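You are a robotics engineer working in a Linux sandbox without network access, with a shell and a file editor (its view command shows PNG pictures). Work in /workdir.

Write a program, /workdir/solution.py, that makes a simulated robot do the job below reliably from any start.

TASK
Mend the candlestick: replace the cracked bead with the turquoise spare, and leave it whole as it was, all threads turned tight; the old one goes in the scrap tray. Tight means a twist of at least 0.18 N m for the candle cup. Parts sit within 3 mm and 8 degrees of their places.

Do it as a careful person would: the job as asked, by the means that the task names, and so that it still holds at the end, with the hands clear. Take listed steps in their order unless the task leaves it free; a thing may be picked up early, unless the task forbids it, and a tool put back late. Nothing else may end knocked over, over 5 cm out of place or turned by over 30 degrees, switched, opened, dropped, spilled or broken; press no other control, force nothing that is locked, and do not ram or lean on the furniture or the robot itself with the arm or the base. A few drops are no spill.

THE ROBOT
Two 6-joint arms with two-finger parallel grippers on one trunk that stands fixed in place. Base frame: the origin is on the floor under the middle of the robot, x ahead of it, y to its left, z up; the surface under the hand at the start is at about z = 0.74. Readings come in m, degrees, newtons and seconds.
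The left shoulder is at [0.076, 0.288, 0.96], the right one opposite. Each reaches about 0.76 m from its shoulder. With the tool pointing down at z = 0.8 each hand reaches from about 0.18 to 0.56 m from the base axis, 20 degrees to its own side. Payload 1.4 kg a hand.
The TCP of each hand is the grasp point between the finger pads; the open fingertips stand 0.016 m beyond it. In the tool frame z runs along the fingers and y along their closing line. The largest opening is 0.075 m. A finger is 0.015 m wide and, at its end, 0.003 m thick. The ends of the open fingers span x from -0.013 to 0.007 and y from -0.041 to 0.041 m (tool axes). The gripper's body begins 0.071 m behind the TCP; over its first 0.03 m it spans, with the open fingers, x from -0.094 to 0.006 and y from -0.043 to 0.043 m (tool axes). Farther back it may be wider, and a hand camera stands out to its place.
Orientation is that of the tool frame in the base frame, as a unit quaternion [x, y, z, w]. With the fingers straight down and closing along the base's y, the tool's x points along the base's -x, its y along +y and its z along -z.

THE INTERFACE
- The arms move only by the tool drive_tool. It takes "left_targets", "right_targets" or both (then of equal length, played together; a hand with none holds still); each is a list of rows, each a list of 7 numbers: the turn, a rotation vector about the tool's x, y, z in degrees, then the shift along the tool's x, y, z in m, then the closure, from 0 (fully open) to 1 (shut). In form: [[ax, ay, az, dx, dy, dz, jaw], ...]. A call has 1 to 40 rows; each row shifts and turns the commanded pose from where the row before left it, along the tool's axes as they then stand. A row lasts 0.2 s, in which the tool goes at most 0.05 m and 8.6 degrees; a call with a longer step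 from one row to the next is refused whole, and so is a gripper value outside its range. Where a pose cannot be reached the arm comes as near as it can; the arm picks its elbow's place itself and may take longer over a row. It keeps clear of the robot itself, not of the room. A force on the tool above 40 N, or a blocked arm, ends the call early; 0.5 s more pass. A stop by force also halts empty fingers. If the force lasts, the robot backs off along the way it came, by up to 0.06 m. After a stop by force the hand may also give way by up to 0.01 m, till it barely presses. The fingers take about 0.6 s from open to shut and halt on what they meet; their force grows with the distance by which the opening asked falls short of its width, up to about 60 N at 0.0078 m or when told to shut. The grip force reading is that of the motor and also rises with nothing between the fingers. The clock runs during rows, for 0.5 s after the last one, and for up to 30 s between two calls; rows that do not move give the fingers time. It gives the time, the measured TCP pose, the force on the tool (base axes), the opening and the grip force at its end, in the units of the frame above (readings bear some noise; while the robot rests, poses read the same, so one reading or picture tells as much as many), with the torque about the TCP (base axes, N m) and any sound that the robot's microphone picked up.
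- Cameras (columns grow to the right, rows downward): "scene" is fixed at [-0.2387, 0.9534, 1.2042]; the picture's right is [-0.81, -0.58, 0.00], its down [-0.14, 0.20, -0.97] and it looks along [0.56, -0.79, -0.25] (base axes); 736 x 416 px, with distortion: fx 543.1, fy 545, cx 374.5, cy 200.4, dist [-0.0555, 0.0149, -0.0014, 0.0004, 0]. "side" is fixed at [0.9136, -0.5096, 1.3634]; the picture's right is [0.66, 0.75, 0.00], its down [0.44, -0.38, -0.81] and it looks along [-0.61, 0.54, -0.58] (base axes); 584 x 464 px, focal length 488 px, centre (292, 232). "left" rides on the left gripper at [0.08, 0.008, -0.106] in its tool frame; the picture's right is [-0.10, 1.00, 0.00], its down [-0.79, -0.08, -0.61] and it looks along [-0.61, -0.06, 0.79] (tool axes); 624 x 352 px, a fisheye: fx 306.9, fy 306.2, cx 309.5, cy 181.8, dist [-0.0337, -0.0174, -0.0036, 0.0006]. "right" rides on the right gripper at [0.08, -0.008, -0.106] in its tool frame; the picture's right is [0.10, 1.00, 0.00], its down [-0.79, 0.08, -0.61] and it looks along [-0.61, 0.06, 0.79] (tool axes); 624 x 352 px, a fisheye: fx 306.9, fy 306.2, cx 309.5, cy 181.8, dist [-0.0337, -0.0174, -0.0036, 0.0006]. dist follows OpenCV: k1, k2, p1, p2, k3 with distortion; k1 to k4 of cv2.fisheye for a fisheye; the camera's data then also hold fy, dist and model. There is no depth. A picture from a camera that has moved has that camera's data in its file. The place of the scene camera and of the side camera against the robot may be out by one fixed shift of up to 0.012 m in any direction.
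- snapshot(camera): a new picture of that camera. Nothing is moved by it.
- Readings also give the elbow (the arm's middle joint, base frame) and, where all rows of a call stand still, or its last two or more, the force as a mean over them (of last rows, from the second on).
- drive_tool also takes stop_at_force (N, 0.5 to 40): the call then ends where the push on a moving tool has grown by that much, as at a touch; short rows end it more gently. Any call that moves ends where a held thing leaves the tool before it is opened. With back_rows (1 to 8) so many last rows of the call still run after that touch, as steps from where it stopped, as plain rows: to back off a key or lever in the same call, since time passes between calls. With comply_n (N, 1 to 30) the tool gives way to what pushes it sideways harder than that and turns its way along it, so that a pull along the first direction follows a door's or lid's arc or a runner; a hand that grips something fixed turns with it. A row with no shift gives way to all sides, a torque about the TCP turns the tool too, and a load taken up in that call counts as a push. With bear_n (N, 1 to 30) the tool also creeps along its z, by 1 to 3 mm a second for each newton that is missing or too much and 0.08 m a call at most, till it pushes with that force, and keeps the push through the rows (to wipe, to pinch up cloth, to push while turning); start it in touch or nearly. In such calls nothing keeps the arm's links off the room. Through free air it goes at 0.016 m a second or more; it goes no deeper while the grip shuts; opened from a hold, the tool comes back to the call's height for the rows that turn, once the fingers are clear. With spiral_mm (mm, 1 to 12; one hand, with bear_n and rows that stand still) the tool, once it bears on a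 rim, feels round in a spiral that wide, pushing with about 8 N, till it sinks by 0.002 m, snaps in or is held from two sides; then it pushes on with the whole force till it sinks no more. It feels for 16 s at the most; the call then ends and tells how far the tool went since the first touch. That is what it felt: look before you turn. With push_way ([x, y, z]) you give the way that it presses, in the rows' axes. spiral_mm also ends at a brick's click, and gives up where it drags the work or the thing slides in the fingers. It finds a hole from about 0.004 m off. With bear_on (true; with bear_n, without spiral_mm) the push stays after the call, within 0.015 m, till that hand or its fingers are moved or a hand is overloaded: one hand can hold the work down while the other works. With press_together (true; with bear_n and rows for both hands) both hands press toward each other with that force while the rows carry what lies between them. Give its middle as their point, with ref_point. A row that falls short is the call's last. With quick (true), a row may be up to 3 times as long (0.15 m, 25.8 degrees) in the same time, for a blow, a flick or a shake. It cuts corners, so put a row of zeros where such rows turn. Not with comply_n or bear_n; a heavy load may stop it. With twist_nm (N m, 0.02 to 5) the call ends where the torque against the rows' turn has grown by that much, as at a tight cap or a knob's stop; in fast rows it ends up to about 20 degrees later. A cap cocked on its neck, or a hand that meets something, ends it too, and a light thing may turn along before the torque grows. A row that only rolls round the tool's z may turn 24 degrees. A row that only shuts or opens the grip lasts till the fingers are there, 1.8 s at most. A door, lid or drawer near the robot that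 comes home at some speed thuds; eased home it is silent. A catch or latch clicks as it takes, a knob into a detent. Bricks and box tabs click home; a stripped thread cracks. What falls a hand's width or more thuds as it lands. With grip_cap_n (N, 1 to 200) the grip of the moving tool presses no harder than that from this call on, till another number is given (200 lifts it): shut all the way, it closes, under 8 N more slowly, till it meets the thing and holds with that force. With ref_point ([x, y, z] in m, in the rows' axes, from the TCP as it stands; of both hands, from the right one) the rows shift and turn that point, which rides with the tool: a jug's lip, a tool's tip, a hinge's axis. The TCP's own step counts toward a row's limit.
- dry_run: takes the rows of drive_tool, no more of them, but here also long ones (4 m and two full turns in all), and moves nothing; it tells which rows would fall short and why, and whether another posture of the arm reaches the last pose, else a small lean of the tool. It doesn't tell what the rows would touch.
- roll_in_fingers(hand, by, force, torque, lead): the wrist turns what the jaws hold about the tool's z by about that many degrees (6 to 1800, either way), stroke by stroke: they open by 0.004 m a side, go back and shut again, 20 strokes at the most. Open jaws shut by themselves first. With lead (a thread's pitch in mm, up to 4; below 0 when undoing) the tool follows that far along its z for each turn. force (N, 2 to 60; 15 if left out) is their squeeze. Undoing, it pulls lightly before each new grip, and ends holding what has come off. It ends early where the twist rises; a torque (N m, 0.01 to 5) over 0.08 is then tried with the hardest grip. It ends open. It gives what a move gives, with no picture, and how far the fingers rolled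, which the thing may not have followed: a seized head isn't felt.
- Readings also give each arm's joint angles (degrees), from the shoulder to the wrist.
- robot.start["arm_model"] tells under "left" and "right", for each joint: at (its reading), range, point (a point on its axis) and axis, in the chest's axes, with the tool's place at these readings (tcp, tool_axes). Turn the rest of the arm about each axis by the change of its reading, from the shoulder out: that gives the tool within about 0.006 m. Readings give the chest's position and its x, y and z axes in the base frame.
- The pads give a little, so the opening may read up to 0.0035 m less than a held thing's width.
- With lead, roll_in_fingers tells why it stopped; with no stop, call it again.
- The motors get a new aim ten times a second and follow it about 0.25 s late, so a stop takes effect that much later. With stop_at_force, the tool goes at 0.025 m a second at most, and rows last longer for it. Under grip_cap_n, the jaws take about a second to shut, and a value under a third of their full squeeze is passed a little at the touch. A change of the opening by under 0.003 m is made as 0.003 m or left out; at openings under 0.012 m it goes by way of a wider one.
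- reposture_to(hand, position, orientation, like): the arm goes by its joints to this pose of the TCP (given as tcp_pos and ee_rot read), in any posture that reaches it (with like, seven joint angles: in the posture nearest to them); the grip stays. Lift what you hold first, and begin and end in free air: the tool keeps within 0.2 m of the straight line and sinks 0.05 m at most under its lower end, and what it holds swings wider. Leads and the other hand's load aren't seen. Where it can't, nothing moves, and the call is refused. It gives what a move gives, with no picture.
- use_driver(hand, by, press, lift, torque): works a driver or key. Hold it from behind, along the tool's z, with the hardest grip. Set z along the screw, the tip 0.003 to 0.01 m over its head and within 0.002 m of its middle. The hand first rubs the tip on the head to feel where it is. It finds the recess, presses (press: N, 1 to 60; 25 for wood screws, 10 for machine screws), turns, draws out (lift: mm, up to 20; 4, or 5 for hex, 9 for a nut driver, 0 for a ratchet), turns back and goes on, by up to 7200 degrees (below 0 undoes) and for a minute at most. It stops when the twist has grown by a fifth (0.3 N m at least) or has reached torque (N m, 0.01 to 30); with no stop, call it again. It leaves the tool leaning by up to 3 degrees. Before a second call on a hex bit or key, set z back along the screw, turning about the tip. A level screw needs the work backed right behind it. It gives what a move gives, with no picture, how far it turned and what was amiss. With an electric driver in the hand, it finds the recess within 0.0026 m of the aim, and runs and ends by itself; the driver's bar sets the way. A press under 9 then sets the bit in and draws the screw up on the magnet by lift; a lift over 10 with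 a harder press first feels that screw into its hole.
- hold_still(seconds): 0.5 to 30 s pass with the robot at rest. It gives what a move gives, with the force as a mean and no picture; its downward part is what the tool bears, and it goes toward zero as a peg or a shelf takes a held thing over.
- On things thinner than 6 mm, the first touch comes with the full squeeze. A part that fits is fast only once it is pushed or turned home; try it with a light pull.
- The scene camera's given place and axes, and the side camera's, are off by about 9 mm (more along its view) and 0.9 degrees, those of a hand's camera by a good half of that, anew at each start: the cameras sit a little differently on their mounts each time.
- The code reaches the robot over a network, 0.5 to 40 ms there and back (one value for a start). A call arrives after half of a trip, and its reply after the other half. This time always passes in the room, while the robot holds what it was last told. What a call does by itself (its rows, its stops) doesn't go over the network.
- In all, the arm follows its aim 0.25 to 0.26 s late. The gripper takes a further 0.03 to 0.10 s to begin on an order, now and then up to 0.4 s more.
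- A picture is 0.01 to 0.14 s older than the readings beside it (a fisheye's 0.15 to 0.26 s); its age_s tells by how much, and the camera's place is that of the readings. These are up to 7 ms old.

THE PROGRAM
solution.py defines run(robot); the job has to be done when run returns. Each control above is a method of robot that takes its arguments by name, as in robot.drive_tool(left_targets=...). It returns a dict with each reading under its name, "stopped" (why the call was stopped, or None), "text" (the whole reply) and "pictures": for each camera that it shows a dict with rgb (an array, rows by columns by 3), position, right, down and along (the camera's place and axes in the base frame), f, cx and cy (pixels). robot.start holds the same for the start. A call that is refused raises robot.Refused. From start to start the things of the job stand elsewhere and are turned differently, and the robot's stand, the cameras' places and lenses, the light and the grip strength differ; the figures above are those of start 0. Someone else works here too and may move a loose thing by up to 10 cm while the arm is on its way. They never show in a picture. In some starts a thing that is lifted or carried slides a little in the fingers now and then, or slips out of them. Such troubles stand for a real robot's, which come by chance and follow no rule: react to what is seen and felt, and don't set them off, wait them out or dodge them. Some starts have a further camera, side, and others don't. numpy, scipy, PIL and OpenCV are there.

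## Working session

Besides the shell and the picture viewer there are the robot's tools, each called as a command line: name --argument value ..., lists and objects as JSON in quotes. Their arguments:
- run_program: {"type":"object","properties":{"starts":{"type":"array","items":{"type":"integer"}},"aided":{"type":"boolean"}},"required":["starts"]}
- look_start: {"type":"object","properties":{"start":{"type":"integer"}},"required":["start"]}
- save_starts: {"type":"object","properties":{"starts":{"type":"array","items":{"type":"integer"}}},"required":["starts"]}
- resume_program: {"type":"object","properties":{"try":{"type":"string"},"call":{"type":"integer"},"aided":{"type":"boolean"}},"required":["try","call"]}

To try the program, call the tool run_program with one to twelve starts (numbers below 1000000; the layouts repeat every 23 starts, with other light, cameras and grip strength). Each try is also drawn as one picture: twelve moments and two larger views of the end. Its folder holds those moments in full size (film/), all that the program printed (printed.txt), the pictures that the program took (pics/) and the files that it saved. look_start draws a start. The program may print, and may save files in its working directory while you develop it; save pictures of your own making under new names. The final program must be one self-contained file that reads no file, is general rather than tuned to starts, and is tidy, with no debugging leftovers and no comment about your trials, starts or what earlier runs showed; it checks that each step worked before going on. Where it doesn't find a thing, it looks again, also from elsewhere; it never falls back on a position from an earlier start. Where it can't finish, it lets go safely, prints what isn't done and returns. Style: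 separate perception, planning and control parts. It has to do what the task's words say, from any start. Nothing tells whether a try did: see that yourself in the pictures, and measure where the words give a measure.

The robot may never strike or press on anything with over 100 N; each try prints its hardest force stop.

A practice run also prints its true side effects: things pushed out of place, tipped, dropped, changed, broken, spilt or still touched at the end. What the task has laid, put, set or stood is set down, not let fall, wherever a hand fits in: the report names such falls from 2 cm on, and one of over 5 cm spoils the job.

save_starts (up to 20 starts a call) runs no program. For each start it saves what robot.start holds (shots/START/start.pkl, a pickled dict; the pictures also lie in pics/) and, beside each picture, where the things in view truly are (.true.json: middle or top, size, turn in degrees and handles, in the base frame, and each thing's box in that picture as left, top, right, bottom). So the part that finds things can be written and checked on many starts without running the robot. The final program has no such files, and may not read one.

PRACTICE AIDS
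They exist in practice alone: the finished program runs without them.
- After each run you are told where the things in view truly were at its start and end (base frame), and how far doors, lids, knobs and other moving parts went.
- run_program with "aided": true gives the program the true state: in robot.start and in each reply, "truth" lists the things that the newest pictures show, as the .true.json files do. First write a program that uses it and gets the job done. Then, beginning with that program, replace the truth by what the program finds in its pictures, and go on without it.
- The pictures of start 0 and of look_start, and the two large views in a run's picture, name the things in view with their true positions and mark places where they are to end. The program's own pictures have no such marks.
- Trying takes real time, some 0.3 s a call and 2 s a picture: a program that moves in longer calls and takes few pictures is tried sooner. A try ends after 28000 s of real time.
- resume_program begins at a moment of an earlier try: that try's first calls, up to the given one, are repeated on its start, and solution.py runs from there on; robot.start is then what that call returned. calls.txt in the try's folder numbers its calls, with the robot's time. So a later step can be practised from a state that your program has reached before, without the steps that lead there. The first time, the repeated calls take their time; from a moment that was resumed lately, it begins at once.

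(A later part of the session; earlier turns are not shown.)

run_program --starts '[139,142,143,144,150,151,152,153,155,157,158,160]'

```text
start 139: the program ran to its end; ended at 1058 s after 643 calls; force stops 0; side effects: none; picture: runs/030_start139/film.png
truly, at the start (base frame, m): candlestick foot middle [0.501, -0.128, 0.814], turned 61.0 degrees; brass spacer middle [0.501, -0.128, 0.78], turned 61.0 degrees; lapis globe middle [0.501, -0.128, 0.804], turned 61.0 degrees; turquoise spare middle [0.416, -0.306, 0.759], turned 85.0 degrees; howlite rondelle middle [0.501, -0.128, 0.86], turned 61.0 degrees; drip pan middle [0.501, -0.128, 0.873], turned 61.0 degrees; candle cup middle [0.501, -0.128, 0.896], turned 61.0 degrees; cracked bead middle [0.501, -0.128, 0.838], turned 61.0 degrees; scrap tray top [0.348, 0.113, 0.744], turned -113.0 degrees; scrap tray middle [0.348, 0.113, 0.755], turned -113.0 degrees; malachite spare middle [0.411, -0.369, 0.756], turned 85.0 degrees; polishing cloth middle [0.53, 0.45, 0.758], its own corners [[0.582, 0.526, 0.741], [0.531, 0.533, 0.748], [0.507, 0.356, 0.741], [0.613, 0.436, 0.753]], 29% lying open; spares dish middle [0.411, -0.365, 0.746], turned -95.0 degrees; amethyst spare middle [0.406, -0.429, 0.756], turned 85.0 degrees
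truly, at the end (base frame, m): candlestick foot middle [0.491, -0.145, 0.814], turned -175.0 degrees; brass spacer middle [0.491, -0.145, 0.78], turned -175.0 degrees; lapis globe middle [0.491, -0.145, 0.804], turned -176.0 degrees; turquoise spare middle [0.491, -0.145, 0.838], turned 95.0 degrees; howlite rondelle middle [0.492, -0.145, 0.86], turned -176.0 degrees; drip pan middle [0.491, -0.145, 0.873], turned -175.0 degrees; candle cup middle [0.491, -0.145, 0.896], turned 159.0 degrees; cracked bead middle [0.347, 0.111, 0.759], turned -131.0 degrees; scrap tray top [0.348, 0.113, 0.744], turned -113.0 degrees; malachite spare middle [0.411, -0.369, 0.756], turned 85.0 degrees; amethyst spare middle [0.406, -0.429, 0.756], turned 85.0 degrees; spares dish middle [0.411, -0.365, 0.746], turned -95.0 degrees; polishing cloth middle [0.53, 0.45, 0.758], its own corners [[0.582, 0.526, 0.741], [0.531, 0.533, 0.748], [0.507, 0.356, 0.741], [0.613, 0.436, 0.753]], 29% lying open; scrap tray middle [0.348, 0.113, 0.755], turned -113.0 degrees
Setback: the tray is a little way off.
DONE
calls 643 pics 134 cpu 28

start 142: the program ran to its end; ended at 937 s after 539 calls; force stops 0; side effects: none; picture: runs/030_start142/film.png
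truly, at the start (base frame, m): candlestick foot middle [0.473, -0.21, 0.814], turned 98.0 degrees; brass spacer middle [0.473, -0.21, 0.78], turned 98.0 degrees; lapis globe middle [0.473, -0.21, 0.804], turned 98.0 degrees; turquoise spare middle [0.369, -0.408, 0.759], turned 94.0 degrees; howlite rondelle middle [0.473, -0.21, 0.86], turned 98.0 degrees; drip pan middle [0.473, -0.21, 0.873], turned 98.0 degrees; candle cup middle [0.473, -0.21, 0.896], turned 98.0 degrees; cracked bead middle [0.473, -0.21, 0.838], turned 98.0 degrees; scrap tray top [0.278, -0.016, 0.744], turned -123.0 degrees; polishing cloth middle [0.48, 0.35, 0.758], its own corners [[0.532, 0.426, 0.741], [0.481, 0.433, 0.748], [0.457, 0.256, 0.741], [0.563, 0.336, 0.753]], 29% lying open; malachite spare middle [0.373, -0.472, 0.756], turned 94.0 degrees; spares dish middle [0.373, -0.468, 0.746], turned -86.0 degrees; amethyst spare middle [0.378, -0.532, 0.756], turned 94.0 degrees; scrap tray middle [0.278, -0.016, 0.755], turned -123.0 degrees; candlestick leaflet middle [0.647, -0.235, 0.873], turned -90.0 degrees
truly, at the end (base frame, m): candlestick foot middle [0.472, -0.212, 0.814], turned 96.0 degrees; brass spacer middle [0.472, -0.212, 0.78], turned 96.0 degrees; lapis globe middle [0.472, -0.212, 0.804], turned 96.0 degrees; turquoise spare middle [0.472, -0.212, 0.838], turned 112.0 degrees; howlite rondelle middle [0.472, -0.212, 0.86], turned 100.0 degrees; drip pan middle [0.472, -0.212, 0.873], turned 99.0 degrees; candle cup middle [0.472, -0.212, 0.896], turned 87.0 degrees; cracked bead middle [0.277, -0.022, 0.759], turned 152.0 degrees; scrap tray top [0.278, -0.016, 0.744], turned -123.0 degrees; malachite spare middle [0.373, -0.472, 0.756], turned 94.0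 degrees; spares dish middle [0.373, -0.468, 0.746], turned -86.0 degrees; amethyst spare middle [0.378, -0.532, 0.756], turned 94.0 degrees; polishing cloth middle [0.48, 0.35, 0.758], its own corners [[0.532, 0.426, 0.741], [0.481, 0.433, 0.748], [0.457, 0.256, 0.741], [0.563, 0.336, 0.753]], 29% lying open; candlestick leaflet middle [0.647, -0.235, 0.873], turned -90.0 degrees
Setback: the tray is a little way off.
DONE
calls 539 pics 120 cpu 25

start 143: the program ran to its end; ended at 951 s after 556 calls; force stops 0; side effects: none; picture: runs/030_start143/film.png
truly, at the start (base frame, m): candlestick foot middle [0.48, -0.123, 0.814], turned 33.0 degrees; brass spacer middle [0.48, -0.123, 0.78], turned 33.0 degrees; lapis globe middle [0.48, -0.123, 0.804], turned 33.0 degrees; turquoise spare middle [0.433, -0.311, 0.759], turned 95.0 degrees; howlite rondelle middle [0.48, -0.123, 0.86], turned 33.0 degrees; drip pan middle [0.48, -0.123, 0.873], turned 33.0 degrees; candle cup middle [0.48, -0.123, 0.896], turned 33.0 degrees; cracked bead middle [0.48, -0.123, 0.838], turned 33.0 degrees; scrap tray top [0.433, 0.131, 0.744], turned -62.0 degrees; scrap tray middle [0.433, 0.131, 0.755], turned -62.0 degrees; malachite spare middle [0.438, -0.375, 0.756], turned 95.0 degrees; spares dish middle [0.438, -0.371, 0.746], turned -85.0 degrees; amethyst spare middle [0.443, -0.435, 0.756], turned 95.0 degrees; polishing cloth middle [0.58, 0.45, 0.758], its own corners [[0.632, 0.526, 0.741], [0.581, 0.533, 0.748], [0.557, 0.356, 0.741], [0.663, 0.436, 0.753]], 29% lying open; candlestick leaflet middle [0.667, -0.224, 0.873], turned -89.0 degrees
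truly, at the end (base frame, m): candlestick foot middle [0.477, -0.136, 0.814], turned 24.0 degrees; brass spacer middle [0.477, -0.136, 0.78], turned 29.0 degrees; lapis globe middle [0.476, -0.136, 0.804], turned 26.0 degrees; turquoise spare middle [0.476, -0.136, 0.838], turned 96.0 degrees; howlite rondelle middle [0.477, -0.136, 0.86], turned 22.0 degrees; drip pan middle [0.477, -0.136, 0.873], turned 17.0 degrees; candle cup middle [0.477, -0.136, 0.896], turned -1.0 degrees; cracked bead middle [0.423, 0.123, 0.759], turned 73.0 degrees; scrap tray top [0.433, 0.131, 0.744], turned -62.0 degrees; malachite spare middle [0.438, -0.375, 0.756], turned 95.0 degrees; amethyst spare middle [0.443, -0.435, 0.756], turned 95.0 degrees; spares dish middle [0.438, -0.371, 0.746], turned -85.0 degrees; scrap tray middle [0.433, 0.131, 0.755], turned -62.0 degrees; polishing cloth middle [0.58, 0.45, 0.758], its own corners [[0.632, 0.526, 0.741], [0.581, 0.533, 0.748], [0.557, 0.356, 0.741], [0.663, 0.436, 0.753]], 29% lying open
Setback: the candlestick has been moved.
DONE
calls 556 pics 118 cpu 27

start 144: the program ran to its end; ended at 1073 s after 646 calls; force stops 0; side effects: none; picture: runs/030_start144/film.png
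truly, at the start (base frame, m): candlestick foot middle [0.464, -0.045, 0.814], turned 49.0 degrees; brass spacer middle [0.464, -0.045, 0.78], turned 49.0 degrees; lapis globe middle [0.464, -0.045, 0.804], turned 49.0 degrees; turquoise spare middle [0.559, -0.215, 0.759], turned 82.0 degrees; howlite rondelle middle [0.464, -0.045, 0.86], turned 49.0 degrees; drip pan middle [0.464, -0.045, 0.873], turned 49.0 degrees; candle cup middle [0.464, -0.045, 0.896], turned 49.0 degrees; cracked bead middle [0.464, -0.045, 0.838], turned 49.0 degrees; scrap tray top [0.434, 0.243, 0.744], turned -61.0 degrees; scrap tray middle [0.434, 0.243, 0.755], turned -61.0 degrees; amethyst spare middle [0.542, -0.338, 0.756], turned 82.0 degrees; malachite spare middle [0.55, -0.278, 0.756], turned 82.0 degrees; spares dish middle [0.551, -0.274, 0.746], turned -98.0 degrees; polishing cloth middle [0.63, 0.55, 0.758], its own corners [[0.682, 0.626, 0.741], [0.631, 0.633, 0.748], [0.607, 0.456, 0.741], [0.713, 0.536, 0.753]], 29% lying open; candlestick leaflet middle [0.758, 0.089, 0.873], turned -109.0 degrees
truly, at the end (base frame, m): candlestick foot middle [0.459, -0.049, 0.814], turned 146.0 degrees; brass spacer middle [0.46, -0.048, 0.78], turned 144.0 degrees; lapis globe middle [0.46, -0.048, 0.804], turned 144.0 degrees; turquoise spare middle [0.46, -0.049, 0.838], turned 89.0 degrees; howlite rondelle middle [0.46, -0.049, 0.86], turned 141.0 degrees; drip pan middle [0.46, -0.049, 0.873], turned 146.0 degrees; candle cup middle [0.459, -0.049, 0.896], turned 134.0 degrees; cracked bead middle [0.432, 0.246, 0.759], turned -147.0 degrees; scrap tray top [0.434, 0.243, 0.744], turned -61.0 degrees; scrap tray middle [0.434, 0.243, 0.755], turned -61.0 degrees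; amethyst spare middle [0.542, -0.338, 0.756], turned 82.0 degrees; malachite spare middle [0.55, -0.278, 0.756], turned 82.0 degrees; spares dish middle [0.551, -0.274, 0.746], turned -98.0 degrees
Setback: the tray is a little way off.
DONE
calls 646 pics 135 cpu 30

start 150: the program ran to its end; ended at 901 s after 522 calls; force stops 0; side effects: none; picture: runs/030_start150/film.png
truly, at the start (base frame, m): candlestick foot middle [0.39, -0.237, 0.814], turned 39.0 degrees; brass spacer middle [0.39, -0.237, 0.78], turned 39.0 degrees; lapis globe middle [0.39, -0.237, 0.804], turned 39.0 degrees; turquoise spare middle [0.493, -0.414, 0.759], turned 88.0 degrees; howlite rondelle middle [0.39, -0.237, 0.86], turned 39.0 degrees; drip pan middle [0.39, -0.237, 0.873], turned 39.0 degrees; candle cup middle [0.39, -0.237, 0.896], turned 39.0 degrees; cracked bead middle [0.39, -0.237, 0.838], turned 39.0 degrees; scrap tray top [0.402, 0.04, 0.744], turned -127.0 degrees; malachite spare middle [0.49, -0.478, 0.756], turned 88.0 degrees; spares dish middle [0.49, -0.474, 0.746], turned -92.0 degrees; amethyst spare middle [0.487, -0.538, 0.756], turned 88.0 degrees; polishing cloth middle [0.58, 0.35, 0.758], its own corners [[0.632, 0.426, 0.741], [0.581, 0.433, 0.748], [0.557, 0.256, 0.741], [0.663, 0.336, 0.753]], 29% lying open; scrap tray middle [0.402, 0.04, 0.755], turned -127.0 degrees
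truly, at the end (base frame, m): candlestick foot middle [0.386, -0.234, 0.814], turned 33.0 degrees; brass spacer middle [0.386, -0.234, 0.78], turned 33.0 degrees; lapis globe middle [0.386, -0.234, 0.804], turned 33.0 degrees; turquoise spare middle [0.385, -0.234, 0.838], turned 100.0 degrees; howlite rondelle middle [0.386, -0.234, 0.86], turned 28.0 degrees; drip pan middle [0.386, -0.234, 0.873], turned 29.0 degrees; candle cup middle [0.386, -0.234, 0.896], turned 30.0 degrees; cracked bead middle [0.399, 0.044, 0.759], turned 79.0 degrees; scrap tray top [0.402, 0.04, 0.744], turned -127.0 degrees; malachite spare middle [0.49, -0.478, 0.756], turned 88.0 degrees; spares dish middle [0.49, -0.474, 0.746], turned -92.0 degrees; amethyst spare middle [0.487, -0.538, 0.756], turned 88.0 degrees; polishing cloth middle [0.58, 0.35, 0.758], its own corners [[0.632, 0.426, 0.741], [0.581, 0.433, 0.748], [0.557, 0.256, 0.741], [0.663, 0.336, 0.753]], 29% lying open
DONE
calls 522 pics 116 cpu 24

start 151: the program ran to its end; ended at 428 s after 229 calls; force stops 0; side effects: none; picture: runs/030_start151/film.png
truly, at the start (base frame, m): candlestick foot middle [0.387, 0.046, 0.814], turned -172.0 degrees; brass spacer middle [0.387, 0.046, 0.78], turned -172.0 degrees; lapis globe middle [0.387, 0.046, 0.804], turned -172.0 degrees; turquoise spare middle [0.544, 0.035, 0.759], turned 135.0 degrees; howlite rondelle middle [0.387, 0.046, 0.86], turned -172.0 degrees; drip pan middle [0.387, 0.046, 0.873], turned -172.0 degrees; candle cup middle [0.387, 0.046, 0.896], turned -172.0 degrees; cracked bead middle [0.387, 0.046, 0.838], turned -172.0 degrees; scrap tray top [0.216, 0.258, 0.744], turned -30.0 degrees; scrap tray middle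 [0.216, 0.258, 0.755], turned -30.0 degrees; amethyst spare middle [0.632, -0.052, 0.756], turned 135.0 degrees; malachite spare middle [0.59, -0.01, 0.756], turned 135.0 degrees; spares dish middle [0.587, -0.007, 0.746], turned -45.0 degrees; candlestick leaflet middle [0.645, 0.318, 0.873], turned -27.0 degrees
truly, at the end (base frame, m): candlestick foot middle [0.385, 0.046, 0.814], turned -166.0 degrees; brass spacer middle [0.385, 0.046, 0.78], turned -165.0 degrees; lapis globe middle [0.385, 0.046, 0.804], turned -165.0 degrees; turquoise spare middle [0.544, 0.035, 0.759], turned 135.0 degrees; howlite rondelle middle [0.444, 0.203, 0.747], turned -140.0 degrees; drip pan middle [0.293, 0.129, 0.746], turned -163.0 degrees; candle cup middle [0.368, 0.204, 0.757], turned -151.0 degrees; cracked bead middle [0.385, 0.046, 0.838], turned -165.0 degrees; scrap tray top [0.216, 0.258, 0.744], turned -30.0 degrees; scrap tray middle [0.216, 0.258, 0.755], turned -30.0 degrees; candlestick leaflet middle [0.645, 0.318, 0.873], turned -27.0 degrees; polishing cloth middle [0.092, 0.658, 0.758], its own corners [[0.075, 0.748, 0.741], [0.034, 0.717, 0.748], [0.142, 0.575, 0.741], [0.16, 0.707, 0.753]], 29% lying open
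Setback: the cracked bead can't be brought to the tray.
Setback: the cracked bead can't be brought to the tray.
Setback: the cracked bead can't be brought to the tray.
NOT FINISHED the cracked bead can't be brought to the tray
Not done: put the cracked bead into the scrap tray; fit the turquoise spare; fit the rondelle; fit the drip pan; fit the candle cup; tighten the candle cup.
calls 229 pics 52 cpu 14

start 152: the program ran to its end; ended at 932 s after 538 calls; force stops 0; side effects: none; picture: runs/030_start152/film.png
truly, at the start (base frame, m): candlestick foot middle [0.488, -0.196, 0.814], turned 94.0 degrees; brass spacer middle [0.488, -0.196, 0.78], turned 94.0 degrees; lapis globe middle [0.488, -0.196, 0.804], turned 94.0 degrees; turquoise spare middle [0.447, -0.413, 0.759], turned 70.0 degrees; howlite rondelle middle [0.488, -0.196, 0.86], turned 94.0 degrees; drip pan middle [0.488, -0.196, 0.873], turned 94.0 degrees; candle cup middle [0.488, -0.196, 0.896], turned 94.0 degrees; cracked bead middle [0.488, -0.196, 0.838], turned 94.0 degrees; scrap tray top [0.388, 0.093, 0.744], turned -92.0 degrees; polishing cloth middle [0.53, 0.35, 0.758], its own corners [[0.582, 0.426, 0.741], [0.531, 0.433, 0.748], [0.507, 0.256, 0.741], [0.613, 0.336, 0.753]], 29% lying open; scrap tray middle [0.388, 0.093, 0.755], turned -92.0 degrees; malachite spare middle [0.425, -0.473, 0.756], turned 70.0 degrees; spares dish middle [0.427, -0.469, 0.746], turned -110.0 degrees; amethyst spare middle [0.405, -0.529, 0.756], turned 70.0 degrees; candlestick leaflet middle [0.687, -0.236, 0.873], turned -86.0 degrees
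truly, at the end (base frame, m): candlestick foot middle [0.476, -0.197, 0.814], turned 100.0 degrees; brass spacer middle [0.475, -0.197, 0.78], turned 100.0 degrees; lapis globe middle [0.475, -0.197, 0.804], turned 100.0 degrees; turquoise spare middle [0.475, -0.197, 0.838], turned 92.0 degrees; howlite rondelle middle [0.475, -0.197, 0.86], turned 99.0 degrees; drip pan middle [0.475, -0.197, 0.873], turned 83.0 degrees; candle cup middle [0.476, -0.197, 0.896], turned 93.0 degrees; cracked bead middle [0.385, 0.099, 0.759], turned 145.0 degrees; scrap tray top [0.388, 0.093, 0.744], turned -92.0 degrees; malachite spare middle [0.425, -0.473, 0.756], turned 70.0 degrees; spares dish middle [0.427, -0.469, 0.746], turned -110.0 degrees; amethyst spare middle [0.405, -0.529, 0.756], turned 70.0 degrees; polishing cloth middle [0.53, 0.35, 0.758], its own corners [[0.582, 0.426, 0.741], [0.531, 0.433, 0.748], [0.507, 0.256, 0.741], [0.613, 0.336, 0.753]], 29% lying open; scrap tray middle [0.388, 0.093, 0.755], turned -92.0 degrees
DONE
calls 538 pics 119 cpu 25

start 153: the program ran to its end; ended at 482 s after 256 calls; force stops 0; side effects: stem rondelle is still touched; picture: runs/030_start153/film.png
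truly, at the start (base frame, m): candlestick foot middle [0.508, -0.266, 0.814], turned 100.0 degrees; brass spacer middle [0.508, -0.266, 0.78], turned 100.0 degrees; lapis globe middle [0.508, -0.266, 0.804], turned 100.0 degrees; turquoise spare middle [0.567, -0.409, 0.759], turned 107.0 degrees; howlite rondelle middle [0.508, -0.266, 0.86], turned 100.0 degrees; drip pan middle [0.508, -0.266, 0.873], turned 100.0 degrees; candle cup middle [0.508, -0.266, 0.896], turned 100.0 degrees; cracked bead middle [0.508, -0.266, 0.838], turned 100.0 degrees; scrap tray top [0.603, 0.079, 0.744], turned -113.0 degrees
truly, at the end (base frame, m): candlestick foot middle [0.51, -0.271, 0.814], turned 109.0 degrees; brass spacer middle [0.51, -0.271, 0.78], turned 109.0 degrees; lapis globe middle [0.51, -0.271, 0.804], turned 109.0 degrees; turquoise spare middle [0.567, -0.409, 0.759], turned 107.0 degrees; howlite rondelle middle [0.287, -0.387, 1.007], turned 85.0 degrees; drip pan middle [0.411, -0.462, 0.746], turned 82.0 degrees; candle cup middle [0.394, -0.387, 0.757], turned 91.0 degrees; cracked bead middle [0.51, -0.271, 0.838], turned 109.0 degrees; scrap tray top [0.603, 0.079, 0.744], turned -113.0 degrees; malachite spare middle [0.585, -0.47, 0.756], turned 107.0 degrees; spares dish middle [0.584, -0.466, 0.746], turned -73.0 degrees; amethyst spare middle [0.603, -0.528, 0.756], turned 107.0 degrees
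Setback: something lies where the part was to go.
Setback: something lies where the part was to go.
Setback: something lies where the part was to go.
Setback: something lies where the part was to go.
Setback: something lies where the part was to go.
Setback: the rondelle doesn't show in the fingers.
Setback: the rondelle doesn't show in the fingers.
Setback: the rondelle doesn't show in the fingers.
Setback: something lies where the part was to go.
Setback: something lies where the part was to go.
Setback: there is no place for the rondelle.
Setback: there is no place for the rondelle.
Setback: there is no place for the rondelle.
NOT FINISHED there is no place for the rondelle
While letting go: there is no place for the rondelle.
Not done: put the cracked bead into the scrap tray; fit the turquoise spare; fit the rondelle; fit the drip pan; fit the candle cup; tighten the candle cup.
calls 256 pics 58 cpu 14

start 155: the program ran to its end; ended at 1070 s after 644 calls; force stops 0; side effects: none; picture: runs/030_start155/film.png
truly, at the start (base frame, m): candlestick foot middle [0.476, -0.108, 0.814], turned 172.0 degrees; brass spacer middle [0.476, -0.108, 0.78], turned 172.0 degrees; lapis globe middle [0.476, -0.108, 0.804], turned 172.0 degrees; turquoise spare middle [0.526, -0.26, 0.759], turned 75.0 degrees; howlite rondelle middle [0.476, -0.108, 0.86], turned 172.0 degrees; drip pan middle [0.476, -0.108, 0.873], turned 172.0 degrees; candle cup middle [0.476, -0.108, 0.896], turned 172.0 degrees; cracked bead middle [0.476, -0.108, 0.838], turned 172.0 degrees; scrap tray top [0.479, 0.175, 0.744], turned -68.0 degrees; scrap tray middle [0.479, 0.175, 0.755], turned -68.0 degrees; malachite spare middle [0.509, -0.321, 0.756],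 turned 75.0 degrees; spares dish middle [0.51, -0.318, 0.746], turned -105.0 degrees; amethyst spare middle [0.493, -0.379, 0.756], turned 75.0 degrees
truly, at the end (base frame, m): candlestick foot middle [0.466, -0.115, 0.814], turned -54.0 degrees; brass spacer middle [0.466, -0.116, 0.78], turned -55.0 degrees; lapis globe middle [0.467, -0.116, 0.804], turned -55.0 degrees; turquoise spare middle [0.467, -0.115, 0.838], turned 62.0 degrees; howlite rondelle middle [0.467, -0.115, 0.86], turned -45.0 degrees; drip pan middle [0.466, -0.115, 0.873], turned -65.0 degrees; candle cup middle [0.466, -0.115, 0.896], turned 82.0 degrees; cracked bead middle [0.479, 0.174, 0.759], turned 36.0 degrees; scrap tray top [0.479, 0.175, 0.744], turned -68.0 degrees; amethyst spare middle [0.493, -0.379, 0.756], turned 75.0 degrees; malachite spare middle [0.509, -0.321, 0.756], turned 75.0 degrees; spares dish middle [0.51, -0.318, 0.746], turned -105.0 degrees; scrap tray middle [0.479, 0.175, 0.755], turned -68.0 degrees; polishing cloth middle [0.63, 0.5, 0.758], its own corners [[0.682, 0.576, 0.741], [0.631, 0.583, 0.748], [0.607, 0.406, 0.741], [0.713, 0.486, 0.753]], 29% lying open
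Setback: the tray is a little way off.
DONE
calls 644 pics 130 cpu 29

start 157: the program ran to its end; ended at 1138 s after 683 calls; force stops 0; side effects: none; picture: runs/030_start157/film.png
truly, at the start (base frame, m): candlestick foot middle [0.516, -0.163, 0.814], turned 69.0 degrees; brass spacer middle [0.516, -0.163, 0.78], turned 69.0 degrees; lapis globe middle [0.516, -0.163, 0.804], turned 69.0 degrees; turquoise spare middle [0.484, -0.363, 0.759], turned 95.0 degrees; howlite rondelle middle [0.516, -0.163, 0.86], turned 69.0 degrees; drip pan middle [0.516, -0.163, 0.873], turned 69.0 degrees; candle cup middle [0.516, -0.163, 0.896], turned 69.0 degrees; cracked bead middle [0.516, -0.163, 0.838], turned 69.0 degrees; scrap tray top [0.514, 0.099, 0.744], turned -74.0 degrees; amethyst spare middle [0.495, -0.486, 0.756], turned 95.0 degrees; malachite spare middle [0.49, -0.427, 0.756], turned 95.0 degrees; scrap tray middle [0.514, 0.099, 0.755], turned -74.0 degrees; spares dish middle [0.49, -0.423, 0.746], turned -85.0 degrees; polishing cloth middle [0.63, 0.4, 0.758], its own corners [[0.682, 0.476, 0.741], [0.631, 0.483, 0.748], [0.607, 0.306, 0.741], [0.713, 0.386, 0.753]], 29% lying open
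truly, at the end (base frame, m): candlestick foot middle [0.502, -0.186, 0.814], turned -177.0 degrees; brass spacer middle [0.503, -0.185, 0.78], turned -178.0 degrees; lapis globe middle [0.503, -0.185, 0.804], turned -178.0 degrees; turquoise spare middle [0.503, -0.186, 0.838], turned 95.0 degrees; howlite rondelle middle [0.503, -0.186, 0.86], turned 178.0 degrees; drip pan middle [0.503, -0.186, 0.873], turned 178.0 degrees; candle cup middle [0.502, -0.186, 0.896], turned -161.0 degrees; cracked bead middle [0.51, 0.098, 0.759], turned -106.0 degrees; scrap tray top [0.514, 0.099, 0.744], turned -74.0 degrees; malachite spare middle [0.49, -0.427, 0.756], turned 95.0 degrees; spares dish middle [0.49, -0.423, 0.746], turned -85.0 degrees; amethyst spare middle [0.495, -0.486, 0.756], turned 95.0 degrees; polishing cloth middle [0.63, 0.4, 0.758], its own corners [[0.682, 0.476, 0.741], [0.631, 0.483, 0.748], [0.607, 0.306, 0.741], [0.713, 0.386, 0.753]], 29% lying open
Setback: the tray is a little way off.
DONE
calls 683 pics 137 cpu 32

start 158: the program ran to its end; ended at 1078 s after 611 calls; force stops 0; side effects: none; picture: runs/030_start158/film.png
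truly, at the start (base frame, m): candlestick foot middle [0.467, -0.159, 0.814], turned 110.0 degrees; brass spacer middle [0.467, -0.159, 0.78], turned 110.0 degrees; lapis globe middle [0.467, -0.159, 0.804], turned 110.0 degrees; turquoise spare middle [0.541, -0.362, 0.759], turned 91.0 degrees; howlite rondelle middle [0.467, -0.159, 0.86], turned 110.0 degrees; drip pan middle [0.467, -0.159, 0.873], turned 110.0 degrees; candle cup middle [0.467, -0.159, 0.896], turned 110.0 degrees; cracked bead middle [0.467, -0.159, 0.838], turned 110.0 degrees; scrap tray top [0.603, 0.128, 0.744], turned -88.0 degrees; malachite spare middle [0.542, -0.426, 0.756], turned 91.0 degrees; spares dish middle [0.541, -0.422, 0.746], turned -89.0 degrees; amethyst spare middle [0.542, -0.486, 0.756], turned 91.0 degrees; scrap tray middle [0.603, 0.128, 0.755], turned -88.0 degrees
truly, at the end (base frame, m): candlestick foot middle [0.466, -0.165, 0.814], turned 31.0 degrees; brass spacer middle [0.467, -0.165, 0.78], turned 31.0 degrees; lapis globe middle [0.467, -0.164, 0.804], turned 31.0 degrees; turquoise spare middle [0.466, -0.164, 0.838], turned 98.0 degrees; howlite rondelle middle [0.466, -0.164, 0.86], turned 30.0 degrees; drip pan middle [0.467, -0.164, 0.873], turned 41.0 degrees; candle cup middle [0.466, -0.165, 0.896], turned 24.0 degrees; cracked bead middle [0.588, 0.127, 0.759], turned 99.0 degrees; scrap tray top [0.603, 0.128, 0.744], turned -88.0 degrees; malachite spare middle [0.542, -0.426, 0.756], turned 91.0 degrees; spares dish middle [0.541, -0.422, 0.746], turned -89.0 degrees; amethyst spare middle [0.542, -0.486, 0.756], turned 91.0 degrees
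Setback: the tray is a little way off.
Setback: the turquoise spare is a little way off.
Setback: the drip pan wasn't in its place.
DONE
calls 611 pics 146 cpu 30

start 160: the program ran to its end; ended at 371 s after 186 calls; force stops 0; side effects: none; picture: runs/030_start160/film.png
truly, at the start (base frame, m): candlestick foot middle [0.322, -0.073, 0.814], turned 141.0 degrees; brass spacer middle [0.322, -0.073, 0.78], turned 141.0 degrees; lapis globe middle [0.322, -0.073, 0.804], turned 141.0 degrees; turquoise spare middle [0.374, -0.21, 0.759], turned 101.0 degrees; drip pan middle [0.322, -0.073, 0.873], turned 141.0 degrees; candle cup middle [0.322, -0.073, 0.896], turned 141.0 degrees; cracked bead middle [0.322, -0.073, 0.838], turned 141.0 degrees; scrap tray top [0.38, 0.271, 0.744], turned -120.0 degrees; scrap tray middle [0.38, 0.271, 0.755], turned -120.0 degrees; polishing cloth middle [0.48, 0.55, 0.758], its own corners [[0.532, 0.626, 0.741], [0.481, 0.633, 0.748], [0.457, 0.456, 0.741], [0.563, 0.536, 0.753]], 29% lying open; malachite spare middle [0.386, -0.273, 0.756], turned 101.0 degrees; spares dish middle [0.386, -0.269, 0.746], turned -79.0 degrees; amethyst spare middle [0.398, -0.332, 0.756], turned 101.0 degrees; candlestick leaflet middle [0.629, -0.109, 0.873], turned -89.0 degrees
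truly, at the end (base frame, m): candlestick foot middle [0.32, -0.077, 0.814], turned 146.0 degrees; brass spacer middle [0.32, -0.077, 0.78], turned 146.0 degrees; lapis globe middle [0.32, -0.077, 0.804], turned 147.0 degrees; turquoise spare middle [0.374, -0.21, 0.759], turned 101.0 degrees; howlite rondelle middle [0.32, -0.077, 0.86], turned 147.0 degrees; drip pan middle [0.32, -0.077, 0.873], turned 147.0 degrees; candle cup middle [0.222, 0.047, 0.757], turned -176.0 degrees; cracked bead middle [0.32, -0.077, 0.838], turned 147.0 degrees; scrap tray top [0.38, 0.271, 0.744], turned -120.0 degrees; amethyst spare middle [0.398, -0.332, 0.756], turned 101.0 degrees; malachite spare middle [0.386, -0.273, 0.756], turned 101.0 degrees; scrap tray middle [0.38, 0.271, 0.755], turned -120.0 degrees; spares dish middle [0.386, -0.269, 0.746], turned -79.0 degrees; polishing cloth middle [0.48, 0.55, 0.758], its own corners [[0.532, 0.626, 0.741], [0.481, 0.633, 0.748], [0.457, 0.456, 0.741], [0.563, 0.536, 0.753]], 29% lying open
Setback: the drip pan can't be brought to the table.
Setback: the drip pan can't be brought to the table.
Setback: the drip pan can't be brought to the table.
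NOT FINISHED the drip pan can't be brought to the table
Not done: put the cracked bead into the scrap tray; fit the turquoise spare; fit the candle cup; tighten the candle cup.
calls 186 pics 42 cpu 11
```

```bash
cd /workdir; for s in 139 142 143 144 150 152 155 157 158; do echo "== $s"; sed -n '/===== tighten/,$p' runs/030_start$s/notes.txt | grep -E "force_down|stroke_ends" | cut -c1-330 | sed 's/  */ /g'; done
```

```text
== 139
[437] stroke_ends -> [-65. 65.]
[576] force_down -> (np.False_, 12.0, 'fric', (0.06), 'peak', (0.02), '3 7 10 8 8 4 7 13 10 5 6 5 6 7 8 6 8 6 5 6 3 4 2 6 4 3 0')
[611] force_down -> (np.False_, (12.0), 'fric', (0.06), 'peak', (0.027), '11 7 8 7 3 0 7 6 10 8 4 6 6 6 9 1 7 7 7 5 7 6 6 4 3 6 6')
[637] force_down -> (np.False_, (12.0), 'fric', (0.06), 'peak', (0.25), '4 9 15 15 13 14 18 17 18 22 22 20 21 30 27 29 32 29 32')
== 142
[366] stroke_ends -> [-75. 75.]
[476] force_down -> (np.False_, 12.0, 'fric', (0.08), 'peak', (0.03), '9 6 6 9 11 12 10 6 5 7 8 5 6 15 5 6 9 11 -1 8 5 9 8 4 13 9 7 9 3 12 9')
[515] force_down -> (np.False_, (12.0), 'fric', (0.08), 'peak', (0.107), '11 4 9 8 10 12 8 8 4 7 13 12 7 7 10 6 5 10 3 14 5 10 4 7 11 10 15 10 17 15 16 25')
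[533] force_down -> (np.False_, (12.0), 'fric', (0.08), 'peak', (0.26), '16 21 18 23 26 22 26 28 34 34 34')
== 143
[372] stroke_ends -> [-75. 75.]
[490] force_down -> (np.False_, 12.0, 'fric', (0.08), 'peak', (0.017), '9 7 10 7 7 8 8 6 5 11 5 9 10 9 5 7 12 10 3 8 9 6 8 10 5 7 5 8 7 6 8')
[530] force_down -> (np.False_, (12.0), 'fric', (0.08), 'peak', (0.1), '5 5 10 10 7 7 12 11 6 9 11 7 2 8 5 7 10 7 9 7 12 11 7 8 8 10 12 12 15 20 19')
[550] force_down -> (np.False_, (12.0), 'fric', (0.08), 'peak', (0.26), '21 22 22 30 23 24 28 36 29 31 37 34')
== 144
[427] stroke_ends -> [-75. 75.]
[543] force_down -> (np.False_, 12.0, 'fric', (0.08), 'peak', (0.03), '3 6 7 12 10 5 13 12 8 13 8 8 10 7 7 7 4 9 12 11 6 13 5 9 3 5 8 6 8 7 13')
[582] force_down -> (np.False_, (12.0), 'fric', (0.08), 'peak', (0.03), '5 6 5 5 5 6 7 1 1 11 4 7 7 9 8 8 5 12 3 8 9 8 9 2 7 10 6 6 8 11 6')
[620] force_down -> (np.False_, (12.0), 'fric', (0.08), 'peak', (0.103), '9 7 6 4 5 6 3 7 10 13 8 4 5 10 8 7 7 11 12 4 8 17 12 8 10 10 12 9 17 19 19')
[640] force_down -> (np.False_, (12.0), 'fric', (0.08), 'peak', (0.253), '12 23 22 23 25 26 27 29 35 29 35 36')
== 150
[345] stroke_ends -> [-75. 75.]
[458] force_down -> (np.False_, 12.0, 'fric', (0.06), 'peak', (0.03), '4 11 10 4 7 6 3 9 3 8 3 1 3 2 5 10 9 5 8 7 9 5 5 6 7 7 5 3 2 5 7')
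[502] force_down -> (np.False_, (12.0), 'fric', (0.06), 'peak', (0.19), '6 8 3 7 9 4 5 4 7 5 4 5 11 2 6 2 9 6 9 8 3 10 12 8 16 10 13 15 12 18 14 17 23 24 28')
[516] force_down -> (np.False_, (12.0), 'fric', (0.06), 'peak', (0.25), '27 31 33 26 32 35')
== 152
[362] stroke_ends -> [-75. 75.]
[477] force_down -> (np.False_, 12.0, 'fric', (0.07), 'peak', (0.017), '9 7 6 9 8 5 9 6 6 7 6 6 8 4 4 7 7 8 6 9 5 7 7 7 2 2 9 11 6 4 7')
[518] force_down -> (np.False_, (12.0), 'fric', (0.07), 'peak', (0.157), '3 7 9 7 3 7 9 7 3 8 7 7 5 5 3 10 10 5 10 6 12 10 9 7 12 10 16 15 17 12 23 22 21 25')
[532] force_down -> (np.False_, (12.0), 'fric', (0.07), 'peak', (0.267), '16 26 28 34 31 36')
== 155
[424] stroke_ends -> [-75. 75.]
[535] force_down -> (np.False_, 12.0, 'fric', (0.07), 'peak', (0.017), '7 10 5 9 9 8 10 6 7 3 3 6 8 9 5 5 11 10 4 6 13 5 8 9 7 7 8 6 5 7 10')
[575] force_down -> (np.False_, (12.0), 'fric', (0.07), 'peak', (0.033), '3 -1 1 7 2 2 5 4 7 7 5 7 8 8 12 11 6 7 9 10 7 5 9 6 10 10 7 3 8 7 7')
[613] force_down -> (np.False_, (12.0), 'fric', (0.07), 'peak', (0.073), '4 3 6 6 7 3 7 5 6 7 7 8 6 8 11 5 4 7 9 5 9 8 8 10 12 12 10 11 14 16 13')
[638] force_down -> (np.False_, (12.0), 'fric', (0.07), 'peak', (0.25), '13 18 21 23 14 21 24 24 27 18 27 20 28 35 27 34')
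== 157
[450] stroke_ends -> [-60. 60.]
[578] force_down -> (np.False_, 12.0, 'fric', (0.09), 'peak', (0.027), '10 11 10 11 10 10 9 9 5 11 12 10 5 9 10 3 5 11 7 3 8 8 6 6 5')
[610] force_down -> (np.False_, (12.0), 'fric', (0.09), 'peak', (0.027), '10 9 11 8 7 11 7 9 7 4 8 7 9 4 9 9 10 4 8 4 5 4 7 3 2')
[644] force_down -> (np.False_, (12.0), 'fric', (0.09), 'peak', (0.027), '3 4 10 6 9 7 8 6 7 2 7 4 7 12 8 5 8 4 6 7 6 6 6 1 4')
[677] force_down -> (np.False_, (12.0), 'fric', (0.09), 'peak', (0.273), '13 11 8 6 10 9 10 5 10 11 9 14 17 23 21 27 27 26 32 34 32 34 30 34 37 38')
== 158
[454] stroke_ends -> [-75. 75.]
[584] force_down -> (np.False_, 12.0, 'fric', (0.08), 'peak', (0.117), '5 9 5 5 7 3 7 9 4 8 15 5 9 8 12 11 11 7 6 6 11 14 11 10 13 12 15 20 18 18 18 14 24 21')
[605] force_down -> (np.False_, (12.0), 'fric', (0.08), 'peak', (0.267), '12 17 16 24 22 26 27 32 31 29 31 32 32 40')
```

```bash
cd /workdir && for s in 139 157 143 152; do echo "== $s"; grep -E "see_gap|=====" runs/030_start$s/notes.txt | sed -E 's/ +/ /g; s/see_gap -> //; s/[()]//g; s/===== //; s/cpu.*//; s/^\[[0-9]+\] //' | tr '\n' ';' | cut -c1-2200; echo; done
```

```text
== 139
transfer candle cup table ;1.2, [ 516.1, -133.9];1.1, [ 518.1, -132.4];1.6, [ 515.3, -134.3];1.8, [ 515.7, -133.4];2.1, [ 515.2, -133.5];2.5, [ 514.5, -134.4];2.8, [ 513.3, -135.6];3.2, [ 512.6, -136.4];3.5, [ 512.1, -136.5];3.9, [ 511.5, -137.5];4.3, [ 510.6, -138.1];4.7, [ 511.3, -137.7];5.1, [ 510.3, -139.2];5.4, [ 510.9, -139.1];5.8, [ 509.3, -140.4];6.1, [ 509.2, -140.7];5.9, [ 508.8, -137.2];6.1, [ 508.4, -140.9];6.4, [ 509.1, -137.8];6.6, [ 509.5, -141.7];inf, [ 508. , -138.9];6.9, [ 509.4, -140.8];12.8, [ 511.4, -144.2];transfer drip pan table ;transfer rondelle table ;transfer cracked bead tray ;transfer cracked bead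 tray ;transfer turquoise spare rod ;-2.4, [ 511.1, -146.9];transfer rondelle rod ;-0.3, [ 512.1, -146.3];transfer drip pan rod ;-0.9, [ 512.4, -146.8];transfer candle cup rod ;7.0, [ 509.8, -149.5];tighten ;7.1, [ 509.3, -146.6];6.9, [ 508.5, -147.7];6.4, [ 508.3, -147.4];6.2, [ 508. , -147.4];5.9, [ 507.5, -148.7];5.3, [ 508., -149.];4.6, [ 508.5, -149.2];4.3, [ 507.7, -148.3];4.4, [ 506.9, -149.2];3.8, [ 506.6, -148.9];3.5, [ 506.1, -149.7];3.0, [ 506. , -149.6];2.6, [ 506. , -149.5];2.3, [ 505.4, -149.3];1.7, [ 507.2, -148.1];0.9, [ 507.1, -147.7];0.5, [ 506.3, -147.2];-0.5, [ 504.3, -149.2];

== 157
transfer candle cup table ;1.5, [ 529.7, -162.9];1.3, [ 531.2, -163.6];1.7, [ 531.5, -164.1];2.1, [ 531.4, -164.5];2.3, [ 530.8, -165.5];2.7, [ 531.4, -166.4];3.2, [ 529.6, -166.4];3.3, [ 531.6, -167. ];3.7, [ 530.2, -167.7];4.0, [ 531.4, -169.5];4.5, [ 530.9, -168.6];4.8, [ 531.2, -169.6];4.8, [ 530.1, -171.3];5.1, [ 530.8, -171.2];5.5, [ 530.6, -171.8];5.8, [ 530.4, -172.9];6.4, [ 529.4, -175.9];6.1, [ 527.7, -171.6];6.4, [ 527.2, -176.9];6.6, [ 526.3, -173.9];6.9, [ 525.8, -177.2];inf, [ 526. , -173.2];6.7, [ 527.5, -177.5];18.5, [ 526.7, -184.5];transfer drip pan table ;transfer rondelle table ;transfer cracked bead tray ;transfer cracked bead tray ;transfer cracked bead tray ;transfer turquoise spare rod ;-0.4, [ 526.6, -188. ];transfer rondelle rod ;0.4, [ 528.1, -187.5];transfer drip pan rod ;-0.4, [ 526.5, -187.3];transfer candle cup rod ;6.6, [ 525.5, -185.2];tighten ;6.8, [ 526.6, -186. ];6.4, [ 524.4, -185.3];6.1, [ 524.2, -184.1];5.9, [ 523.7, -183.8];5.6, [ 524.1, -185.9];5.1, [ 522.9, -185.2];4.7, [ 524.3, -185.6];4.1, [ 522.7, -185.4];3.9, [ 521., -185.];3.5, [ 522.8, -185.6];3.4, [ 519.4, -185.1];2.8, [ 520.1, -186.2];2.5, [ 519.1, -185.4];2.1, [ 518.1, -184.4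];1.8, [ 519.7, -185. ];1.7, [ 518.1, -185.3];1.1, [ 519.6, -185.1];0.9, [ 518.7, -184.7];0.2, [ 517.1, -185. ];

== 143
transfer candle cup table ;1.1, [ 491.2, -127.3];1.6, [ 489.9, -129.5];2.0, [ 490.7, -129.6];2.4, [ 490.9, -129.7];2.8, [ 490.2, -129.7];3.3, [ 489.3, -129.6];3.6, [ 490.4, -130.7];4.1, [ 490. , -130.9];4.5, [ 489.9, -130.7];5.1, [ 489.5, -130.2];5.4, [ 490. , -131.4];5.9, [ 490.4, -131.2];6.0, [ 488.4, -130.9];6.1, [ 490.1, -132. ];6.4, [ 488.9, -131.5];6.7, [ 490.6, -131.9];6.8, [ 488.6, -130.7];6.9, [ 490.9, -132.3];11.4, [ 489.6, -131.8];transfer drip pan table ;transfer rondelle table ;transfer cracked bead tray ;transfer turquoise spare rod ;transfer turquoise spare rod ;-0.1, [ 495.8, -142.1];transfer rondelle rod ;0.7, [ 496. , -142.1];transfer drip pan rod ;0.6, [ 495.9, -141.9];transfer candle cup rod ;7.1, [ 495.6, -142.2];tighten ;6.6, [ 494.4, -141.4];6.3, [ 493.7, -141.6];6.0, [ 493.5, -142.1];5.3, [ 493. , -141.5];5.1, [ 492.1, -142.2];4.6, [ 491.3, -142.1];4.3, [ 489.9, -141.8];3.9, [ 489.4, -141.6];3.6, [ 489.1, -141.7];3.1, [ 487.9, -141.5];2.7, [ 486.9, -141.4];2.5, [ 486.2, -142.2];1.6, [ 485.6, -140.6];1.4, [ 485.5, -140.4];1.1, [ 485.7, -140.6];0.2, [ 486.2, -137.6];

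== 152
transfer candle cup table ;1.1, [ 487.9, -200.2];2.0, [ 483.3, -201.2];2.4, [ 483.2, -199.5];2.8, [ 483.1, -199.8];2.5, [ 482.3, -201.6];3.0, [ 481.6, -201.3];3.4, [ 481.7, -202.2];3.9, [ 481.5, -201.4];4.4, [ 481., -201.];4.8, [ 481.4, -201.4];5.1, [ 481.4, -202.3];5.6, [ 481.6, -201.9];6.1, [ 480.6, -202.3];6.6, [ 479.2, -200.2];6.3, [ 480.7, -202.5];6.9, [ 479.5, -200.2];6.7, [ 480.5, -203.8];10.5, [ 479.7, -201.6];transfer drip pan table ;transfer rondelle table ;transfer cracked bead tray ;transfer turquoise spare rod ;-0.5, [ 480.7, -201.8];transfer rondelle rod ;-0.1, [ 480.4, -201.1];transfer drip pan rod ;0.0, [ 480.5, -200.9];transfer candle cup rod ;7.3, [ 478.1, -202.3];tighten ;6.9, [ 478.1, -200.1];6.5, [ 477.5, -199.9];6.1, [ 477.5, -199.9];5.7, [ 477.3, -200.8];5.2, [ 477.6, -200.6];4.8, [ 477.4, -199.9];4.4, [ 476.4, -199.9];4.0, [ 475.9, -200.9];3.5, [ 475.9, -200.5];3.1, [ 475.5, -200.3];2.6, [ 475.1, -200. ];2.2, [ 475.2, -200.7];1.8, [ 474.7, -200.5];1.3, [ 474.5, -199.8];1.1, [ 474.4, -199.4];0.7, [ 474.8, -198.9];
```

```bash
cd /workdir && grep -vE "fit_held|see_gap|miss" runs/030_start151/notes.txt | head -50 | cut -c1-170;  echo; grep -vE "see_gap|miss" runs/030_start160/notes.txt | sed -n 1,34p | cut -c1-170
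```

```text
[6] calibrate_arm left
[18]     fit_mount -> ((0.86), ([ 8. , -0.8, -8.2]))
[20]   calibrate -> (([389.4,  32.9, 743.9]), (0.72), ([0.]))
[22]   calibrate -> (([389.4,  42.1, 744.8]), (0.78), ([0.4, 0.3]))
[24]   calibrate -> (([389.3,  46.1, 742.8]), (0.75), ([0.6, 0.6, 0.9]))
[26]   calibrate -> (([387.8,  45.5, 741.4]), (0.72), ([0.5, 0.6, 1.1, 1. ]))
[28]   calibrate -> (([384.9,  45. , 747.6]), (0.81), ([0.5, 0.7, 1.2, 0.9, 0.8]))
[30]   calibrate -> (([385. ,  44.3, 748.2]), (0.82), ([0.5, 0.7, 1.1, 1. , 0.8, 0.8]))
[32]   calibrate -> (([385.3,  43.9, 748. ]), (0.77), ([0.5, 0.6, 1.2, 1. , 0.8, 0.9, 0.6]))
[32] calibrate_arm -> [ 0.  -0.5  0.4  0.5  0.5  5.5 -0.2 -1.3 -0. ]
[38] map_table -> ('tray', False, {'turquoise spare': ([544.9,  30.3, 749.9])})
[38] search_tray 
[40] ===== transfer candle cup table cpu 7
[40]   plan_transfer -> ('left', 'tilt', 14, 'yaw', -38, 'table', ([370., 200., 748.]))
[40]   plan_transfer -> ('left', 'tilt', 14, 'yaw', -38, 'table', ([370., 200., 748.]))
[40]   take_off 
[46]     unscrew 
[46]       stroke_ends -> [-75.  75.]
[167]   set_down (([370., 200., 748.]), 0, 'table')
[172]     let_go (([-15.4, 155.6,  -2.6]), ([-3.3,  1.2,  4.1]))
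[176]   set_down -> [-1.8 -0.4 -2.9]
[176] ===== transfer drip pan table cpu 11
[176]   plan_transfer -> ('left', 'tilt', 14, 'yaw', -38, 'table', ([295., 125., 748.]))
[176]   plan_transfer -> ('left', 'tilt', 14, 'yaw', -38, 'table', ([295., 125., 748.]))
[176]   take_off 
[183]     take -> ((54.3), ([-0.5,  0.3, -0.6]))
[185]   set_down (([295., 125., 748.]), 0, 'table')
[190]     let_go (([-90.2,  82. ,  -2.6]), ([-4.6,  2.5,  3.9]))
[194]   set_down -> [-1.7 -0.2 -4. ]
[194] ===== transfer rondelle table cpu 12
[194]   plan_transfer -> ('left', 'tilt', 14, 'yaw', -38, 'table', ([445., 200., 748.]))
[194]   plan_transfer -> ('left', 'tilt', 14, 'yaw', -38, 'table', ([445., 200., 748.]))
[194]   take_off 
[201]     take -> ((27.4), ([-0.1,  0.3, -0.2]))
[203]   set_down (([445., 200., 748.]), 0, 'table')
[207]     let_go (([ 59.4, 158. ,  -0.4]), ([-2.6,  0.8,  2. ]))
[211]   set_down -> [-1.1  0.7 -1.9]
[211] ===== transfer cracked bead tray cpu 13
[211]   plan_transfer RAISED Trouble the cracked bead can't be brought to the tray
[211] ===== recover cracked bead cpu 13
[216] ===== transfer cracked bead tray cpu 13
[216]   plan_transfer RAISED Trouble the cracked bead can't be brought to the tray
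[216] ===== recover cracked bead cpu 13
[221] ===== transfer cracked bead tray cpu 14
[221]   plan_transfer RAISED Trouble the cracked bead can't be brought to the tray
[221] ===== recover cracked bead cpu 14
[226] ===== transfer cracked bead tray cpu 14
[226]   plan_transfer RAISED Trouble the cracked bead can't be brought to the tray
[226] Traceback (most recent call last):
  File "solution.py", line 1871, in run

[6] calibrate_arm right
[18]     fit_mount -> ((0.86), ([-0.1, -4.7, -2.1]))
[20]   calibrate -> (([332.3, -74.9, 743.5]), (0.79), ([0.]))
[22]   calibrate -> (([322.1, -74.3, 744.6]), (0.74), ([0.7, 0.4]))
[24]   calibrate -> (([318.1, -74.3, 744. ]), (0.68), ([0.9, 0.4, 0.9]))
[26]   calibrate -> (([319.3, -74.2, 743.7]), (0.68), ([0.8, 0.4, 1.1, 0.8]))
[28]   calibrate -> (([318.1, -74.5, 744.9]), (0.81), ([0.7, 0.4, 1.3, 0.7, 0.9]))
[30]   calibrate -> (([318.9, -73.3, 745.9]), (0.83), ([0.7, 0.4, 1.2, 0.8, 1. , 0.8]))
[32]   calibrate -> (([318.9, -72.8, 745.8]), (0.74), ([0.7, 0.4, 1.2, 0.8, 1. , 0.8, 0.3]))
[32] calibrate_arm -> [ 0.  -0.3  0.6  0.4 -0.4 -2.2  0.2 -1.2 -0. ]
[38] map_table -> ('tray', ([375. , 280. , 745.8]), {'turquoise spare': ([ 372.5, -211.2,  747.3])})
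[38] ===== transfer candle cup table cpu 6
[38]   plan_transfer -> ('right', 'tilt', 14, 'yaw', 41, 'table', ([220. ,  50. , 745.8]))
[38]   plan_transfer -> ('right', 'tilt', 14, 'yaw', 41, 'table', ([220. ,  50. , 745.8]))
[38]   take_off 
[44]     unscrew 
[44]       stroke_ends -> [-75.  75.]
[160]       fit_held -> ((0.64), ([-1.2, -0.1, -1.3]), 0)
[160]   set_down (([220. ,  50. , 745.8]), 15, 'table')
[162]       fit_held -> ((0.63), ([-0.3, -0.1,  0.4]), 0)
[164]     let_go (([-95.8, 127.5,   1.1]), ([-0.2, -1.8,  0.5]))
[168]   set_down -> [ 0.2 -0.2  0.2]
[168] ===== transfer drip pan table cpu 11
[168]   plan_transfer RAISED Trouble the drip pan can't be brought to the table
[168] ===== recover drip pan cpu 11
[173] ===== transfer drip pan table cpu 11
[173]   plan_transfer RAISED Trouble the drip pan can't be brought to the table
[173] ===== recover drip pan cpu 11
[178] ===== transfer drip pan table cpu 11
[178]   plan_transfer RAISED Trouble the drip pan can't be brought to the table
[178] ===== recover drip pan cpu 11
[183] ===== transfer drip pan table cpu 11
[183]   plan_transfer RAISED Trouble the drip pan can't be brought to the table
[183] Traceback (most recent call last):
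```

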